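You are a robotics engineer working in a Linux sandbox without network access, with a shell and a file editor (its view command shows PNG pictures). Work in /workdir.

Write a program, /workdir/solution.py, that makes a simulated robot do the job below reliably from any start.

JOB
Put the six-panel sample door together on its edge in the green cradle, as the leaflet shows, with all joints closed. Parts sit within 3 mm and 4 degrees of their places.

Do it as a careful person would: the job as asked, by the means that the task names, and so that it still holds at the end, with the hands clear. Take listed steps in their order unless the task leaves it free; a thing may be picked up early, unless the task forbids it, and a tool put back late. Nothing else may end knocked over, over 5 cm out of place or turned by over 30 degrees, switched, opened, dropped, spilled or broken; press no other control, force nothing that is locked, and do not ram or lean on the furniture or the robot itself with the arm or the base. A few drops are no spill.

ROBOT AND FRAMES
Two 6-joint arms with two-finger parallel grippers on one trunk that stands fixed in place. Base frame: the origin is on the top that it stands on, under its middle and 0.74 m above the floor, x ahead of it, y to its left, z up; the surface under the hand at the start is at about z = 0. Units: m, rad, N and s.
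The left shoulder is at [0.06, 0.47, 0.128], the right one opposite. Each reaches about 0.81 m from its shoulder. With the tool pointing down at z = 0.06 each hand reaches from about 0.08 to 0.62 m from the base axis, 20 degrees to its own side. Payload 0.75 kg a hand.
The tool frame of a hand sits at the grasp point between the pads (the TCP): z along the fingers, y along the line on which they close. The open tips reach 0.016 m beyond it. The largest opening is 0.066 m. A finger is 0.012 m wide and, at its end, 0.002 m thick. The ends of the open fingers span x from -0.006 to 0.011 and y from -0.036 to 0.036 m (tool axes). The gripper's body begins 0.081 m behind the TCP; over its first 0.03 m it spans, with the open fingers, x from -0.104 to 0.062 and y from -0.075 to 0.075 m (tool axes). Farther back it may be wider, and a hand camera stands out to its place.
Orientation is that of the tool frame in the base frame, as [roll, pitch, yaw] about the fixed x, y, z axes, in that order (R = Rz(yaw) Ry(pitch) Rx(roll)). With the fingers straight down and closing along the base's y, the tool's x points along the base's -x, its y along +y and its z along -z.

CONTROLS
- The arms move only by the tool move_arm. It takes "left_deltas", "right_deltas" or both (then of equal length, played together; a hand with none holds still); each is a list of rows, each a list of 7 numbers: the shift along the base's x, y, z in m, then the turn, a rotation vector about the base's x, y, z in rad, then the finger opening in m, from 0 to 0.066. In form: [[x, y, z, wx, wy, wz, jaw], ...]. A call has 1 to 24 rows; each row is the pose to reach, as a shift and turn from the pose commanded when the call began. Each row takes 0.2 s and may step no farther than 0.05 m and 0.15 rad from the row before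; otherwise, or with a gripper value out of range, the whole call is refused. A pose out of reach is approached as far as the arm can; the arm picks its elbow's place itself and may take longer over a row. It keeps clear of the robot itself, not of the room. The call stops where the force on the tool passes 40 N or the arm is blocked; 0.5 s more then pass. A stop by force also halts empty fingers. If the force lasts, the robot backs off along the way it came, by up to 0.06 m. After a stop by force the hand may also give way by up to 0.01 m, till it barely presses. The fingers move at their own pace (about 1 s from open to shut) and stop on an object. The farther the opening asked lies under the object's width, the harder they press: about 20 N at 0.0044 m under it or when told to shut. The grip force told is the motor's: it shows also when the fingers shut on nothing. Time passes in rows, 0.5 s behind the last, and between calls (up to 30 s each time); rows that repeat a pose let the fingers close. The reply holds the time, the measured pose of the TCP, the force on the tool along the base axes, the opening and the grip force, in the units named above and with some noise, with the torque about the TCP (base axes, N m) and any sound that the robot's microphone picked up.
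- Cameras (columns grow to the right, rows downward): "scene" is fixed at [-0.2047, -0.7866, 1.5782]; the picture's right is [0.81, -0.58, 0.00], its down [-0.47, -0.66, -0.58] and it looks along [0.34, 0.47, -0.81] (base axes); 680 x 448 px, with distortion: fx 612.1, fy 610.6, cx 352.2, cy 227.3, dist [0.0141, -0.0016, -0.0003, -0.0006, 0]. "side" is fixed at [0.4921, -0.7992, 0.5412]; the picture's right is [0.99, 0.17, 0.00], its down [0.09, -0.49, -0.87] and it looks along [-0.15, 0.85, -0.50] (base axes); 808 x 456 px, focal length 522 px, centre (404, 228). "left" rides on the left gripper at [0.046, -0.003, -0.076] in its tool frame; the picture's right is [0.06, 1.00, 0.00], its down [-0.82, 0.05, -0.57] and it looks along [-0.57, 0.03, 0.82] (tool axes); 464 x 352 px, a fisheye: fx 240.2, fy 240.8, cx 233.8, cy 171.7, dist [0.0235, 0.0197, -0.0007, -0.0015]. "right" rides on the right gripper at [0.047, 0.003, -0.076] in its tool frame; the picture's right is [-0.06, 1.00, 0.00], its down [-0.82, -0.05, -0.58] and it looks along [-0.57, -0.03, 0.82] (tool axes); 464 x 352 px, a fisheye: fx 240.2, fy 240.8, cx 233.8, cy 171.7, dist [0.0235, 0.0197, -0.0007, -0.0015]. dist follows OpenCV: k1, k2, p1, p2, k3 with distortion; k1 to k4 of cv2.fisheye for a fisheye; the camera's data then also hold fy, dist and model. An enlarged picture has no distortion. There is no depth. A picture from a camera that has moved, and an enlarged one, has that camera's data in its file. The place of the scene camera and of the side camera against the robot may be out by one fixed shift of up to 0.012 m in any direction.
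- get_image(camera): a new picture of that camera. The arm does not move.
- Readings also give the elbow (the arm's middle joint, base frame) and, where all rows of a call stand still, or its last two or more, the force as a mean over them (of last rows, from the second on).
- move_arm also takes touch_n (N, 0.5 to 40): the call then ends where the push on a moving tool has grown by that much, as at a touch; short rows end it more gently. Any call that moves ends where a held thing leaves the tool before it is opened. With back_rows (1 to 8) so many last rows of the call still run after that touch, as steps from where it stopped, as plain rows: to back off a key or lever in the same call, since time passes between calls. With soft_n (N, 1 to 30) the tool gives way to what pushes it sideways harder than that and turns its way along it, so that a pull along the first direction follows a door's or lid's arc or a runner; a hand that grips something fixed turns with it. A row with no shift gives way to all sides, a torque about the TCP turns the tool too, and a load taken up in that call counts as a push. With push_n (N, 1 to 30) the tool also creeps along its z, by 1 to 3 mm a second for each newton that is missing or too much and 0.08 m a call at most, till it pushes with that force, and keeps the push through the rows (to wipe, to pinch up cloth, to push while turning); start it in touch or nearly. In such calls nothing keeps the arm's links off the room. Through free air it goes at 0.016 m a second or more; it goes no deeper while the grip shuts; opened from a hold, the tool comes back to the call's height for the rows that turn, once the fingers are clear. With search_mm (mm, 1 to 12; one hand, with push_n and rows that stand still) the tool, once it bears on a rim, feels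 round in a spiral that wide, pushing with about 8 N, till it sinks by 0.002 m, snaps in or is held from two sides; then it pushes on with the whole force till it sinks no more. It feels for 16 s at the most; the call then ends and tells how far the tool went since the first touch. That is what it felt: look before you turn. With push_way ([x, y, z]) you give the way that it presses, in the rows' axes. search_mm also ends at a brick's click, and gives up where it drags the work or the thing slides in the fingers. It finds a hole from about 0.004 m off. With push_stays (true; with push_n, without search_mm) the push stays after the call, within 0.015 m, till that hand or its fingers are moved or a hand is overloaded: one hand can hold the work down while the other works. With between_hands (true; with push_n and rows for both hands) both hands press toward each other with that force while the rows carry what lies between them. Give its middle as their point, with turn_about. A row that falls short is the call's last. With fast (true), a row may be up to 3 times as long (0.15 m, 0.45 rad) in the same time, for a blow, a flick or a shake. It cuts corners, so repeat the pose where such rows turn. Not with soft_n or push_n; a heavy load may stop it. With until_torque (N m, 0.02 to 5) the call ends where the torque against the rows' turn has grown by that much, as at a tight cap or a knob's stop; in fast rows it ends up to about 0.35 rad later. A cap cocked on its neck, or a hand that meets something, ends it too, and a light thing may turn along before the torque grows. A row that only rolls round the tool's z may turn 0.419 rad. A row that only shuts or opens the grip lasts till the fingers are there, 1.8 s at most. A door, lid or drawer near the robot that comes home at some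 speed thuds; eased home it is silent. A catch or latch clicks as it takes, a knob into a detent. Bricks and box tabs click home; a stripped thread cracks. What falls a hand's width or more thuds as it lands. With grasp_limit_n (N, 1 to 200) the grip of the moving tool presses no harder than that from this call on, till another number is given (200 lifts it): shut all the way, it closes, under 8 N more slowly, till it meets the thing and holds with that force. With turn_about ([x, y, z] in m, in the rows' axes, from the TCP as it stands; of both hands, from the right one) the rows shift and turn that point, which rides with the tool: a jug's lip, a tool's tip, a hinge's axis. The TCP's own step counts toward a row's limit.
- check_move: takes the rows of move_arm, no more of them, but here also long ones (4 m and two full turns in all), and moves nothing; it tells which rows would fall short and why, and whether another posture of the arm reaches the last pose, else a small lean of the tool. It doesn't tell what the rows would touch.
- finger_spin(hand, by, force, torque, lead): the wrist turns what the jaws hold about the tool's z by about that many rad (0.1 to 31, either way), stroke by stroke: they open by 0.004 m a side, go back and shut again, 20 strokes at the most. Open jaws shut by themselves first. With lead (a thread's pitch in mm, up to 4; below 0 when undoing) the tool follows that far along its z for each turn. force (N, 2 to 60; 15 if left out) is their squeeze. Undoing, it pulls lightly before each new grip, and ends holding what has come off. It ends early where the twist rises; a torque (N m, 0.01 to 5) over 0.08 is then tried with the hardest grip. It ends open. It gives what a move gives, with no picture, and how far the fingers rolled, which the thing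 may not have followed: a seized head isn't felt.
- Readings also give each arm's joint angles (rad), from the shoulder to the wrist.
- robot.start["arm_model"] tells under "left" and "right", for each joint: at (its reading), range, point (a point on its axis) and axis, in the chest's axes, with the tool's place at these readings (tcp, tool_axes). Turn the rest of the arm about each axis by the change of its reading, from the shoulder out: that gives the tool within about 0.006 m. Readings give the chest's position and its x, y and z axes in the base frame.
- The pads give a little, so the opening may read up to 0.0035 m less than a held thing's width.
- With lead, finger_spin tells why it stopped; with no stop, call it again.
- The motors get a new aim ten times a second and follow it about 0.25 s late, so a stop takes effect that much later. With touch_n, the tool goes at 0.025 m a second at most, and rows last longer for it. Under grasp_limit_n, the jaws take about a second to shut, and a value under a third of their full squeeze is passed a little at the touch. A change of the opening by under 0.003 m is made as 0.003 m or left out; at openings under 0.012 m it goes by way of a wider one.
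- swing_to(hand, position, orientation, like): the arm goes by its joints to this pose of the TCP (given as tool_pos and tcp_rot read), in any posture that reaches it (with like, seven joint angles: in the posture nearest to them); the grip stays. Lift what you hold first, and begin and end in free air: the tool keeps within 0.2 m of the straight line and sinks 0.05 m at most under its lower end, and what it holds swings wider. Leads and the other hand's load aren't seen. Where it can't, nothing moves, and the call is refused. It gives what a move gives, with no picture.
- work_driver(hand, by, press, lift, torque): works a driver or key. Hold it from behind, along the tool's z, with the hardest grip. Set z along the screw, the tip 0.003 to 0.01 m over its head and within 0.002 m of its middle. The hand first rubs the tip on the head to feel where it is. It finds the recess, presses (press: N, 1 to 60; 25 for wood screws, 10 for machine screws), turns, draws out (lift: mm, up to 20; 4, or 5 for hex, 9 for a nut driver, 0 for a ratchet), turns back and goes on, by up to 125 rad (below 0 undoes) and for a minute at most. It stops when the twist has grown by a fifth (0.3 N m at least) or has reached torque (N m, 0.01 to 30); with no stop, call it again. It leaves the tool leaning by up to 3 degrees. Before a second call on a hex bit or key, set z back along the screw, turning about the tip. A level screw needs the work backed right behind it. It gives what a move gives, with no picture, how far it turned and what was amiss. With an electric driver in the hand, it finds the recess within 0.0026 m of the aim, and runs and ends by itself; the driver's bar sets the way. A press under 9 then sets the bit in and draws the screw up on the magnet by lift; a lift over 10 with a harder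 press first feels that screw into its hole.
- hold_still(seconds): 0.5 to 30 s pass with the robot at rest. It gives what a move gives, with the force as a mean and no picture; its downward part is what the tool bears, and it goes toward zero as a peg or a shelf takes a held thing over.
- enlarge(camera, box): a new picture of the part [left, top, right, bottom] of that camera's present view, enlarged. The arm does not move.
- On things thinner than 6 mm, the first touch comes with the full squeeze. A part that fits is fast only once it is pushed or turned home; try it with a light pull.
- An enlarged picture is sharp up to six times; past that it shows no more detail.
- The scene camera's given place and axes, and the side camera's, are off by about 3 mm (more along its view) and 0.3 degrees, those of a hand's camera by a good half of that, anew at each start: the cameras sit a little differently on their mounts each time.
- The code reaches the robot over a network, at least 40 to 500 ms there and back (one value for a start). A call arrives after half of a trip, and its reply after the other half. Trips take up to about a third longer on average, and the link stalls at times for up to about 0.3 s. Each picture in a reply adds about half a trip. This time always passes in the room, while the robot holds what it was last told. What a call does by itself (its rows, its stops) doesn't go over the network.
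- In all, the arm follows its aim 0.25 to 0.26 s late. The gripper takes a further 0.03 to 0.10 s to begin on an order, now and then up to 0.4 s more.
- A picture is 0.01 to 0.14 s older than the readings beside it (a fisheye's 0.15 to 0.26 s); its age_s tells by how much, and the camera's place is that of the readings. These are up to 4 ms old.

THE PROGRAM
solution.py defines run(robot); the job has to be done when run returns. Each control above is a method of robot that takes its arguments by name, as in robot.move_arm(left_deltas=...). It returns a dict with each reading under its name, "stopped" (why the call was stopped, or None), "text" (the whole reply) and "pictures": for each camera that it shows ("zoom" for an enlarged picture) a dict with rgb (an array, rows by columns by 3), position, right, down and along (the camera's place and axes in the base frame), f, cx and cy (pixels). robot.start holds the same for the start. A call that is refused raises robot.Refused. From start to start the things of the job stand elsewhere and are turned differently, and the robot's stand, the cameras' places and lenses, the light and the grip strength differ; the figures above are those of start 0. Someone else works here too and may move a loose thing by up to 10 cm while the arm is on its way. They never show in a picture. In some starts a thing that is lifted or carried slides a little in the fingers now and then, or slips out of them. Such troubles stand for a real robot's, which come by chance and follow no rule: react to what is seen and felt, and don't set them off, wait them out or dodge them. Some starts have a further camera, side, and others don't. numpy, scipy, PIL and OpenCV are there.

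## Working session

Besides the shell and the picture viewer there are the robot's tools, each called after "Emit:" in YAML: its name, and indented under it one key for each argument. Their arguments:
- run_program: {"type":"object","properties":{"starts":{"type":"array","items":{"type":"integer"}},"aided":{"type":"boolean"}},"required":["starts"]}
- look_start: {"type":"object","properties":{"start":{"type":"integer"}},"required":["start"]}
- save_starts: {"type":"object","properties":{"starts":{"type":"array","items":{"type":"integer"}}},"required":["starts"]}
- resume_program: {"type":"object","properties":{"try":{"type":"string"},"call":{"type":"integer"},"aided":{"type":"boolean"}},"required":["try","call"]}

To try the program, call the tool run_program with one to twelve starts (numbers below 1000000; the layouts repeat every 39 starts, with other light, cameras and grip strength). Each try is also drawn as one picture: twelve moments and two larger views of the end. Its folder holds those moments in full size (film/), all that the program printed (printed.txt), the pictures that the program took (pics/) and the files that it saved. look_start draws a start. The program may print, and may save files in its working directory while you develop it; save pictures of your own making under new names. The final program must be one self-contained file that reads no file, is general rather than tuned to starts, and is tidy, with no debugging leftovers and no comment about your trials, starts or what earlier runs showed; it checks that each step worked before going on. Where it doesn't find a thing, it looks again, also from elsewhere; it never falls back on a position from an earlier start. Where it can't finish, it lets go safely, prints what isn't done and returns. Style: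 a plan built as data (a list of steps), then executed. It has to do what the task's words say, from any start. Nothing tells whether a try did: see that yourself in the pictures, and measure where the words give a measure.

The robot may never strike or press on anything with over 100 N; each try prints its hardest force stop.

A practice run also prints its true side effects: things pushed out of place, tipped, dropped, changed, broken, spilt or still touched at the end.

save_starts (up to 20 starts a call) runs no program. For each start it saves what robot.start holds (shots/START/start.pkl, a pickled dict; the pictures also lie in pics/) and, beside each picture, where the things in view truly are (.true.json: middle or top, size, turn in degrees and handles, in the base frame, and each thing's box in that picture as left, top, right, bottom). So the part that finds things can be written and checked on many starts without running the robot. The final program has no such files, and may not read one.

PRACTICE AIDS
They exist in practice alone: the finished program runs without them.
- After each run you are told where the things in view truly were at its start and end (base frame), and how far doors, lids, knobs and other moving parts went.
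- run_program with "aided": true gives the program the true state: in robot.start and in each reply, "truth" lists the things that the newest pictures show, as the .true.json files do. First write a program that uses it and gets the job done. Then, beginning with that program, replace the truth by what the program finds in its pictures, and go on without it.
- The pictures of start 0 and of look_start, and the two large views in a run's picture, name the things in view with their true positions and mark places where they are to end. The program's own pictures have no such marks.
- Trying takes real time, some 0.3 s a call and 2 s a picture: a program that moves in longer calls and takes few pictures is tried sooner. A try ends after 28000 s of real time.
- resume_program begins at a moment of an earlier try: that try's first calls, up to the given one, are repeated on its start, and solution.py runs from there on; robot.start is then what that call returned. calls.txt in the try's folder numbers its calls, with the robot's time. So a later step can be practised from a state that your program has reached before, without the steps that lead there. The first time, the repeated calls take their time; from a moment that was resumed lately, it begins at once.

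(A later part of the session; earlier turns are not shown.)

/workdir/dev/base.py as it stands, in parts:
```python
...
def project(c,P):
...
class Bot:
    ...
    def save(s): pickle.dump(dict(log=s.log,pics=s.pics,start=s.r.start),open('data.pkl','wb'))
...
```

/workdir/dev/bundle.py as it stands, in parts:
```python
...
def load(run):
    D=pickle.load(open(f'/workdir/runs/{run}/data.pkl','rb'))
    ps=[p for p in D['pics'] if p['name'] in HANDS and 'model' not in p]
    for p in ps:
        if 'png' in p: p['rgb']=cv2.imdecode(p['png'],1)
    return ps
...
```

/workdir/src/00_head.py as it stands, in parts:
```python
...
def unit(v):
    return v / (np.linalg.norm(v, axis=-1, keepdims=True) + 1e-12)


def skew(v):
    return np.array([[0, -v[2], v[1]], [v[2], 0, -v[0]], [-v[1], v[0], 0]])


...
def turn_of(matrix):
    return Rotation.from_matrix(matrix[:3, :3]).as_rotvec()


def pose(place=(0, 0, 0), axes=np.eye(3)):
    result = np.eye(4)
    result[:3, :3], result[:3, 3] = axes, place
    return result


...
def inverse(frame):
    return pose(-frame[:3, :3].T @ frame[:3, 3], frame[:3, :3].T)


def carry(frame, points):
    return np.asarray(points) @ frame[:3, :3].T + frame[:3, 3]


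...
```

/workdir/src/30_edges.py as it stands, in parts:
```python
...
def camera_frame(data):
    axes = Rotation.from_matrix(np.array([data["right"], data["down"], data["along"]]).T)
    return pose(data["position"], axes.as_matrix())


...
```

```bash
cd /workdir && cat > src/20_kin.py <<'EOF'


# ---------------------------------------------------------------- kinematics

JOINTS = [0, 1, 3, 4, 5, 6]          # the third of the seven readings is no joint
JOINT_AXES = np.array([EZ, EY, EY, EZ, EY, EZ])     # with the arm stretched upward


def joint_motions(axes, points, angles):
    """How each link has moved when the joints have turned by these angles (any leading axes)."""
    angles = np.asarray(angles)
    frame, frames = np.eye(4), []
    for i, (axis, point) in enumerate(zip(axes, points)):
        k, angle = skew(axis), angles[..., i, None, None]
        step = np.broadcast_to(np.eye(4), angles.shape[:-1] + (4, 4)).copy()
        step[..., :3, :3] += np.sin(angle) * k + (1 - np.cos(angle)) * (k @ k)
        step[..., :3, 3] = point - step[..., :3, :3] @ point
        frame = frame @ step
        frames.append(frame)
    return frames


class Chain:
    """One arm as its motors know it: waist, shoulder and elbow in a plane, then a spherical wrist."""

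    def __init__(self, start, hand):
        model = start["arm_model"][hand]
        axes, points, at, self.range = (np.array(model[key])[JOINTS] for key in ("axis", "point", "at", "range"))
        self.shoulder = points[1] + start["chest position"]
        upper = carry(joint_motions(unit(axes), points, -at)[1], points[2]) - points[1]
        self.upper, self.kink = np.hypot(upper[0], upper[2]), np.arctan2(upper[0], upper[2])
        self.fore, self.hand = np.linalg.norm([points[4] - points[2], model["tcp"] - points[4]], axis=1)
        elbow = self.shoulder + upper * [1, 0, 1]
        self.points = np.array([self.shoulder] * 2 + [elbow] + [elbow + self.fore * EZ] * 3)
        self.home = pose(self.points[-1] + self.hand * EZ)

    def links(self, angles):
        """The poses of the upper arm, the forearm and the tool."""
        motions = joint_motions(JOINT_AXES, self.points, angles)
        return motions[1] @ pose(self.shoulder), motions[2] @ pose(self.shoulder), motions[5] @ self.home

    def tool(self, angles):
        return self.links(angles)[2]

    def twists(self, angles):
        """Columns: each joint's twist about the base origin."""
        motions = np.array(joint_motions(JOINT_AXES, self.points, angles))
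        axes = (motions[:, :3, :3] @ JOINT_AXES[..., None])[..., 0]
        points = (motions[:, :3, :3] @ self.points[..., None])[..., 0] + motions[:, :3, 3]
        return np.vstack([np.cross(points, axes).T, axes.T])

    def solve(self, tools):
        """Joint angles for a stack of poses (elbow up, wrist bent forward), and the reach to spare in m."""
        tools = np.asarray(tools)
        wrist = tools[..., :3, 3] - self.hand * tools[..., :3, 2] - self.shoulder
        waist = np.arctan2(wrist[..., 1], wrist[..., 0])
        length = np.linalg.norm(wrist, axis=-1)
        lean = np.arctan2(np.hypot(wrist[..., 0], wrist[..., 1]), wrist[..., 2])
        a, b = self.upper, self.fore
        shoulder = lean - np.arccos(np.clip((a * a + length ** 2 - b * b) / (2 * a * length), -1, 1)) - self.kink
        pitch = lean + np.arccos(np.clip((b * b + length ** 2 - a * a) / (2 * b * length), -1, 1))
        cw, sw, cp, sp = np.cos(waist), np.sin(waist), np.cos(pitch), np.sin(pitch)
        forearm = np.stack([np.stack([cw * cp, sw * cp, -sp], -1), np.stack([-sw, cw, 0 * cw], -1),
                            np.stack([cw * sp, sw * sp, cp], -1)], -2)
        rest = forearm @ tools[..., :3, :3]
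        return np.stack([waist, shoulder, pitch - shoulder, np.arctan2(rest[..., 1, 2], rest[..., 0, 2]),
                         np.arccos(np.clip(rest[..., 2, 2], -1, 1)),
                         np.arctan2(rest[..., 2, 1], -rest[..., 2, 0])], -1), a + b - length

    def strain(self, angles, spare):
        """The cost of postures: it grows toward the ends of joints and reach and toward a straight wrist."""
        room = np.minimum(angles - self.range[:, 0], self.range[:, 1] - angles).min(-1)
        slack = np.stack([room - 0.08, (spare - 0.010) * 8, angles[..., 4] - 0.25])
        return np.where(slack.min(0) > 0, np.exp(-np.maximum(slack, 0) / 0.2).sum(0), np.inf)
EOF
python3 - <<'EOF'
import sys,pickle; sys.path.insert(0,'/workdir/dev'); import lib; lib.load()
from door import *
np.set_printoptions(linewidth=200,suppress=True,precision=3)
for s in (0,1,5):
    st=pickle.load(open(f'/workdir/shots/{s}/start.pkl','rb'))
    for h in HANDS:
        c=Chain(st,h); T=pose(st[h+'_tool_pos'],Rotation.from_euler('xyz',st[h+'_tcp_rot']).as_matrix())
        q,sp=c.solve(T); print(s,h,q-np.array(st[h+'_joint angles'])[JOINTS],gap(c.tool(q),T)*1e3,c.shoulder,c.kink,c.hand)
        M=inverse(T)@camera_frame(st['pictures'][h]); print(M[:3,3]*1e3,turn_of(M))
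# stiffness from logs
import glob
for r in glob.glob('/workdir/runs/*/data.pkl'):
    D=pickle.load(open(r,'rb')); print(r,len(D['log']), [k for k in D['log'][5][2] if 'left' in k or 'mean' in k])
EOF
cat dev/sysid.py | head -50
```

```text
0 left [-1.79  -0.     0.001 -0.003 -0.001 -1.782] [ 0. -0.  0.  0.  0.  0.] [0.06  0.47  0.128] 0.19578901340576238 0.19974358562917607
[ 46.463  -3.067 -76.714] [-0.49  -0.462  1.46 ]
0 right [-0.001  0.001 -0.002 -0.001  0.002  0.   ] [ 0. -0.  0.  0.  0.  0.] [ 0.06  -0.47   0.128] 0.195897303624747 0.1996641430001892
[ 46.085   2.778 -76.442] [-0.47  -0.499  1.575]
1 left [-1.389 -0.001  0.001  0.    -0.001 -1.383] [-0. -0. -0. -0. -0. -0.] [0.06  0.47  0.128] 0.19600506390872502 0.19974688983811492
[ 46.426  -3.03  -76.715] [-0.49  -0.462  1.461]
1 right [ 0.001 -0.    -0.002 -0.001  0.     0.   ] [ 0.  0. -0. -0.  0.  0.] [ 0.06  -0.47   0.128] 0.1957343863018225 0.19975069461706507
[ 46.439   3.044 -76.523] [-0.469 -0.499  1.575]
5 left [-1.769 -0.    -0.001 -0.003  0.002 -1.755] [-0. -0.  0.  0.  0. -0.] [0.06  0.47  0.128] 0.19607686426251977 0.19974368575752277
[ 45.762  -2.549 -77.016] [-0.489 -0.463  1.458]
5 right [-0.     0.001 -0.002 -0.001 -0.001 -0.   ] [ 0. -0. -0. -0.  0.  0.] [ 0.06  -0.47   0.128] 0.1959153369566772 0.19974668958458364
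[ 46.648   3.306 -76.615] [-0.467 -0.498  1.573]
/workdir/runs/007_start1/data.pkl 89 ['left_tool_pos', 'left_tcp_rot', 'left_contact_force', 'left_torque', 'left_gripper_width', 'left_finger_force', 'left_joint angles', 'left_elbow']
/workdir/runs/008_start6/data.pkl 169 ['left_tool_pos', 'left_tcp_rot', 'left_contact_force', 'left_torque', 'left_gripper_width', 'left_finger_force', 'left_joint angles', 'left_elbow', "left joints allow a turn about the tool's z of", 'the left wrist leant on something, up to 35 N', 'stopped in row 8 (left hand)']
/workdir/runs/008_start3/data.pkl 170 ['left_tool_pos', 'left_tcp_rot', 'left_contact_force', 'left_torque', 'left_gripper_width', 'left_finger_force', 'left_joint angles', 'left_elbow', "left joints allow a turn about the tool's z of", 'the left wrist leant on something, up to 39 N', 'stopped in row 6 (left hand)']
/workdir/runs/006_start0/data.pkl 346 ['left_tool_pos', 'left_tcp_rot', 'left_contact_force', 'left_mean force', 'left_torque', 'left_gripper_width', 'left_finger_force', 'left_joint angles', 'left_elbow', 'right_mean force']
/workdir/runs/008_start2/data.pkl 169 ['left_tool_pos', 'left_tcp_rot', 'left_contact_force', 'left_torque', 'left_gripper_width', 'left_finger_force', 'left_joint angles', 'left_elbow', "left joints allow a turn about the tool's z of", 'the left wrist leant on something, up to 36 N', 'stopped in row 7 (left hand)']
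import sys; sys.path.insert(0,'/workdir/dev')
from base import *
from scipy.optimize import least_squares
D=pickle.load(open('runs/006_start0/data.pkl','rb')); K=Kin(D['start'],'left')
log=[l for l in D['log'] if l[0]!='right']
Q=lambda st: np.array(st['left_joint angles'])[[0,1,3,4,5,6]]
def build(off):
    q=Q(D['start']); seq=[]
    for h,Ts,st in log:
        qs=[]
        for T in (Ts or []):
            q,e=K.ik(TT(T[:3,:3]@rot(off[3:]),T[:3,3]+off[:3]),q); qs.append(q)
        seq.append((qs,Q(st),h))
    return seq
seq=build(np.zeros(6))
np.set_printoptions(linewidth=200,suppress=True,precision=1)
# error q-qc against last movement direction
prev=None; E=[];S=[];kind=[]
for i,(qs,q,h) in enumerate(seq):
    if qs: qc=qs[-1]
    if prev is not None and i>50: E.append(q-qc); S.append(q-prev); kind.append(0 if not qs else (1 if len(qs)==2 and np.allclose(qs[0],qs[1]) else 2))
    prev=q
E=np.array(E)*1e3;S=np.array(S)*1e3;kind=np.array(kind)
for j in range(6):
    for k in(2,1):
        up=(kind==k)&(S[:,j]>2.5); dn=(kind==k)&(S[:,j]<-2.5)
        print(j,k,'up',up.sum(),E[up,j].mean().round(1),E[up,j].std().round(1),'down',dn.sum(),E[dn,j].mean().round(1),E[dn,j].std().round(1))
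    print('   creep after big', np.abs(S[kind==0,j]).mean().round(1))
print('---')
# linearised offset: dq = J^-1 [dp, R dw]
def jac(q):
    T,J,_,_=K.fk(q,True); B=np.eye(6); B[3:,3:]=T[:3,:3]; return np.linalg.solve(J,B)
Js=[[jac(q) for q in qs] for qs,_,_ in seq]
def sim(x):
    off=x[:6]*1e-3; d=x[6:12]*1e-3; sag=x[12:18]*1e-3; out=[]; q=Q(D['start'])
    for i,(qs,qm,h) in enumerate(seq):
        for qq,J in zip(qs,Js[i]):
            qc=qq+J@off+sag; q=np.clip(q,qc-d,qc+d)
        if i>50 and (not qs or len(qs)==2): out.append(qm-q)
        q=qm.copy()
    return np.array(out)*1e3
r=least_squares(lambda x: np.r_[sim(x).ravel(),x[12:]*0.5],np.r_[np.zeros(6),6,12,9,2,2,5,np.zeros(6)],loss='soft_l1')
print(r.x[:6],r.x[6:12],r.x[12:]); e=sim(r.x); print(e.std(0),np.median(np.abs(e),0))
print(e[:24])
```

```bash
cd /workdir && python3 - <<'EOF'
import sys,pickle; sys.path.insert(0,'/workdir/dev'); import lib; lib.load()
from door import *
np.set_printoptions(linewidth=200,suppress=True,precision=3)
for r in ('008_start6','008_start3','008_start2'):
    D=pickle.load(open(f'/workdir/runs/{r}/data.pkl','rb')); c=Chain(D['start'],'left')
    for i,(h,Ts,st) in enumerate(D['log']):
        if st['stopped']:
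            T=pose(st[h+'_tool_pos'],Rotation.from_euler('xyz',st[h+'_tcp_rot']).as_matrix())
            print(r,i,h,st['stopped'],{k:v for k,v in st.items() if 'lean' in k or 'stopped in' in k or 'allow' in k})
            print('  tool',T[:3,3],'z',T[:3,2],'x',T[:3,0],'wrist',T[:3,3]-.2*T[:3,2],'q',st[h+'_joint angles'],'elbow',st[h+'_elbow'])
            print('  palm',carry(T,PALM.corners).min(0),carry(T,PALM.corners).max(0))
EOF
```

```text
008_start6 5 left stopped in row 8 (left hand): the arm was blocked; the commanded pose is now the measured one {"left joints allow a turn about the tool's z of": [0.524, -5.411], 'the left wrist leant on something, up to 35 N': '', 'stopped in row 8 (left hand)': 'the arm was blocked; the commanded pose is now the measured one'}
  tool [0.269 0.54  0.122] z [-0.178 -0.428 -0.886] x [ 0.182  0.871 -0.457] wrist [0.305 0.626 0.299] q [-0.565, -0.126, 0.0, 2.159, 0.269, 1.515, -2.435] elbow [0.078, 0.482, 0.433]
  palm [0.192 0.466 0.175] [0.385 0.675 0.366]
008_start3 5 left stopped in row 6 (left hand): the arm was blocked (hand on something outside); the commanded pose is now the measured one {"left joints allow a turn about the tool's z of": [0.873, -5.061], 'the left wrist leant on something, up to 39 N': '', 'stopped in row 6 (left hand)': 'the arm was blocked (hand on something outside); the commanded pose is now the measured one'}
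  tool [0.289 0.515 0.126] z [-0.09  -0.279 -0.956] x [ 0.055  0.957 -0.284] wrist [0.307 0.571 0.317] q [-0.387, -0.229, 0.0, 2.199, 0.23, 1.372, -2.096] elbow [0.0509, 0.4659, 0.434]
  palm [0.216 0.432 0.19 ] [0.384 0.608 0.367]
008_start2 5 left stopped in row 7 (left hand): the arm was blocked (hand on something outside); the commanded pose is now the measured one {"left joints allow a turn about the tool's z of": [0.698, -5.236], 'the left wrist leant on something, up to 36 N': '', 'stopped in row 7 (left hand)': 'the arm was blocked (hand on something outside); the commanded pose is now the measured one'}
  tool [0.279 0.546 0.121] z [-0.102 -0.328 -0.939] x [ 0.045  0.942 -0.333] wrist [0.299 0.612 0.309] q [-0.532, -0.178, 0.0, 2.178, 0.234, 1.41, -2.236] elbow [0.0651, 0.4729, 0.4341]
  palm [0.208 0.469 0.182] [0.377 0.649 0.364]
```

```bash
cd /workdir && python3 - <<'EOF'
from PIL import Image
ims=[Image.open(f'/workdir/shots/{s}/pics/000_scene.png') if False else None for s in range(1)]
import pickle
S=Image.new('RGB',(680*3,448*3))
for k,s in enumerate((2,3,6,7,11,14,22,27,33)):
    st=pickle.load(open(f'/workdir/shots/{s}/start.pkl','rb')); im=Image.fromarray(st['pictures']['scene']['rgb']); im.thumbnail((680,448)); S.paste(im,((k%3)*680,(k//3)*448))
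S.save('/tmp/m.png')
EOF
```

```text
(no output)
```

View /tmp/m.png

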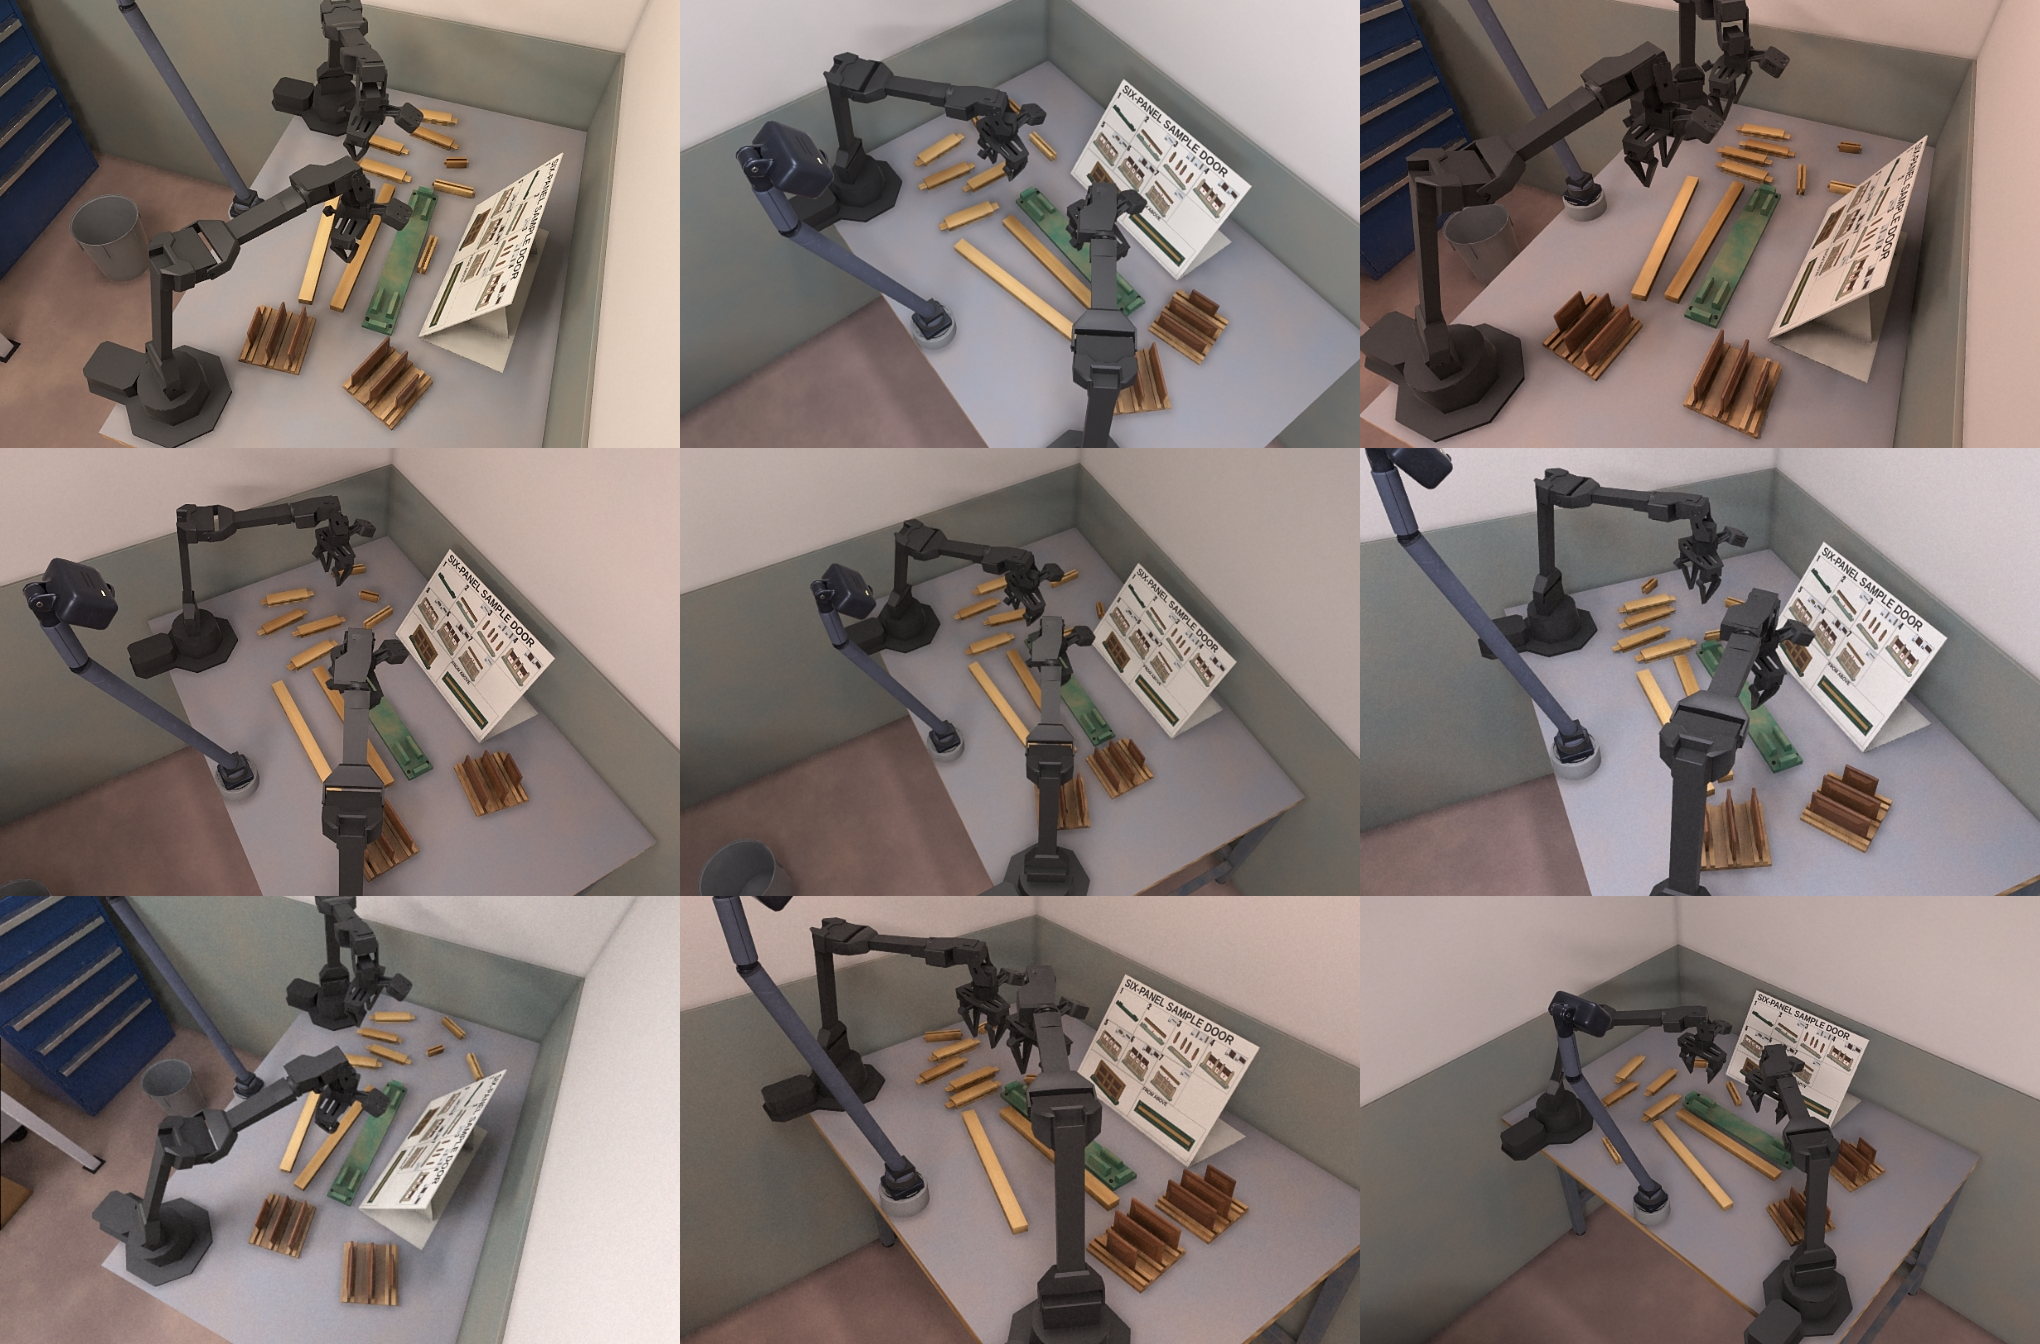

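```bash
cd /workdir && cat > dev/ortho.py <<'EOF'
import sys,pickle; sys.path.insert(0,'/workdir/dev')
from base import *
import cv2
from PIL import Image
ims=[]
for s in eval(sys.argv[1]):
    st=pickle.load(open(f'/workdir/shots/{s}/start.pkl','rb')); c=st['pictures']['scene']
    xs=np.arange(0.95,-0.1,-0.003); ys=np.arange(0.85,0.1,-0.003); X,Y=np.meshgrid(xs,ys,indexing='ij')
    uv=project(c,np.stack([X,Y,0*X],-1)); im=cv2.remap(c['rgb'],uv.astype(np.float32),None,cv2.INTER_LINEAR)
    for y in (0.6,0.65,0.7,0.75): j=int((0.85-y)/0.003); im[::6,j]=(255,0,0)
    for x in (0.7,0.75,0.8,0.85): i=int((0.95-x)/0.003); im[i,::6]=(255,0,0)
    cv2.putText(im,str(s),(5,340),0,.7,(255,255,0),2); ims.append(im)
n=8; ims+=[ims[0]*0]*(-len(ims)%n)
Image.fromarray(np.vstack([np.hstack(ims[i:i+n]) for i in range(0,len(ims),n)])).save('/tmp/m.png')
EOF
python3 dev/ortho.py "range(24)"; cat shots/0/pics/000_scene.true.json | head -c 1500
```

```text
{"time_s": 0.0, "things": [{"name": "door stile", "centre": [0.21, 0.015, 0.01], "size": [0.4, 0.02, 0.032], "yaw": -96.0, "tilt": 90, "foot_top_z": [0.0, 0.02], "box": [275, 241, 346, 352]}, {"name": "door stile", "centre": [0.308, 0.023, 0.01], "size": [0.4, 0.02, 0.032], "yaw": -95.0, "tilt": 90, "foot_top_z": [0.0, 0.02], "box": [298, 224, 371, 317]}, {"name": "end rail", "centre": [0.329, 0.29, 0.01], "size": [0.036, 0.02, 0.166], "yaw": -93.0, "tilt": 90, "foot_top_z": [0.0, 0.02], "box": [269, 199, 314, 227]}, {"name": "middle rail", "centre": [0.405, 0.41, 0.01], "size": [0.032, 0.02, 0.166], "yaw": -96.0, "tilt": 90, "foot_top_z": [0.0, 0.02], "box": [269, 173, 301, 191]}, {"name": "middle rail", "centre": [0.209, 0.345, 0.01], "size": [0.032, 0.02, 0.166], "yaw": -89.0, "tilt": 90, "foot_top_z": [0.0, 0.02], "box": [227, 205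, 275, 234]}, {"name": "end rail", "centre": [0.252, 0.512, 0.01], "size": [0.036, 0.02, 0.166], "yaw": -109.0, "tilt": 90, "foot_top_z": [0.0, 0.02], "box": [212, 171, 263, 191]}, {"name": "long muntin", "centre": [0.66, 0.423, 0.012], "size": [0.116, 0.02, 0.024], "yaw": 118.0, "tilt": 0, "foot_top_z": [0.0, 0.024], "box": [338, 135, 368, 153]}, {"name": "short muntin", "centre": [0.495, 0.569, 0.012], "size": [0.068, 0.02, 0.024], "yaw": 85.0, "tilt": 0, "foot_top_z": [0.0, 0.024], "box": [284, 131, 293, 138]}, {"name": "long muntin", "centre": [0.521, -0.039, 0.012], "size": [0.116, 0.02, 0.024], "yaw": -99.0, "tilt": 0, "foot_top_z": [0.0, 0
```

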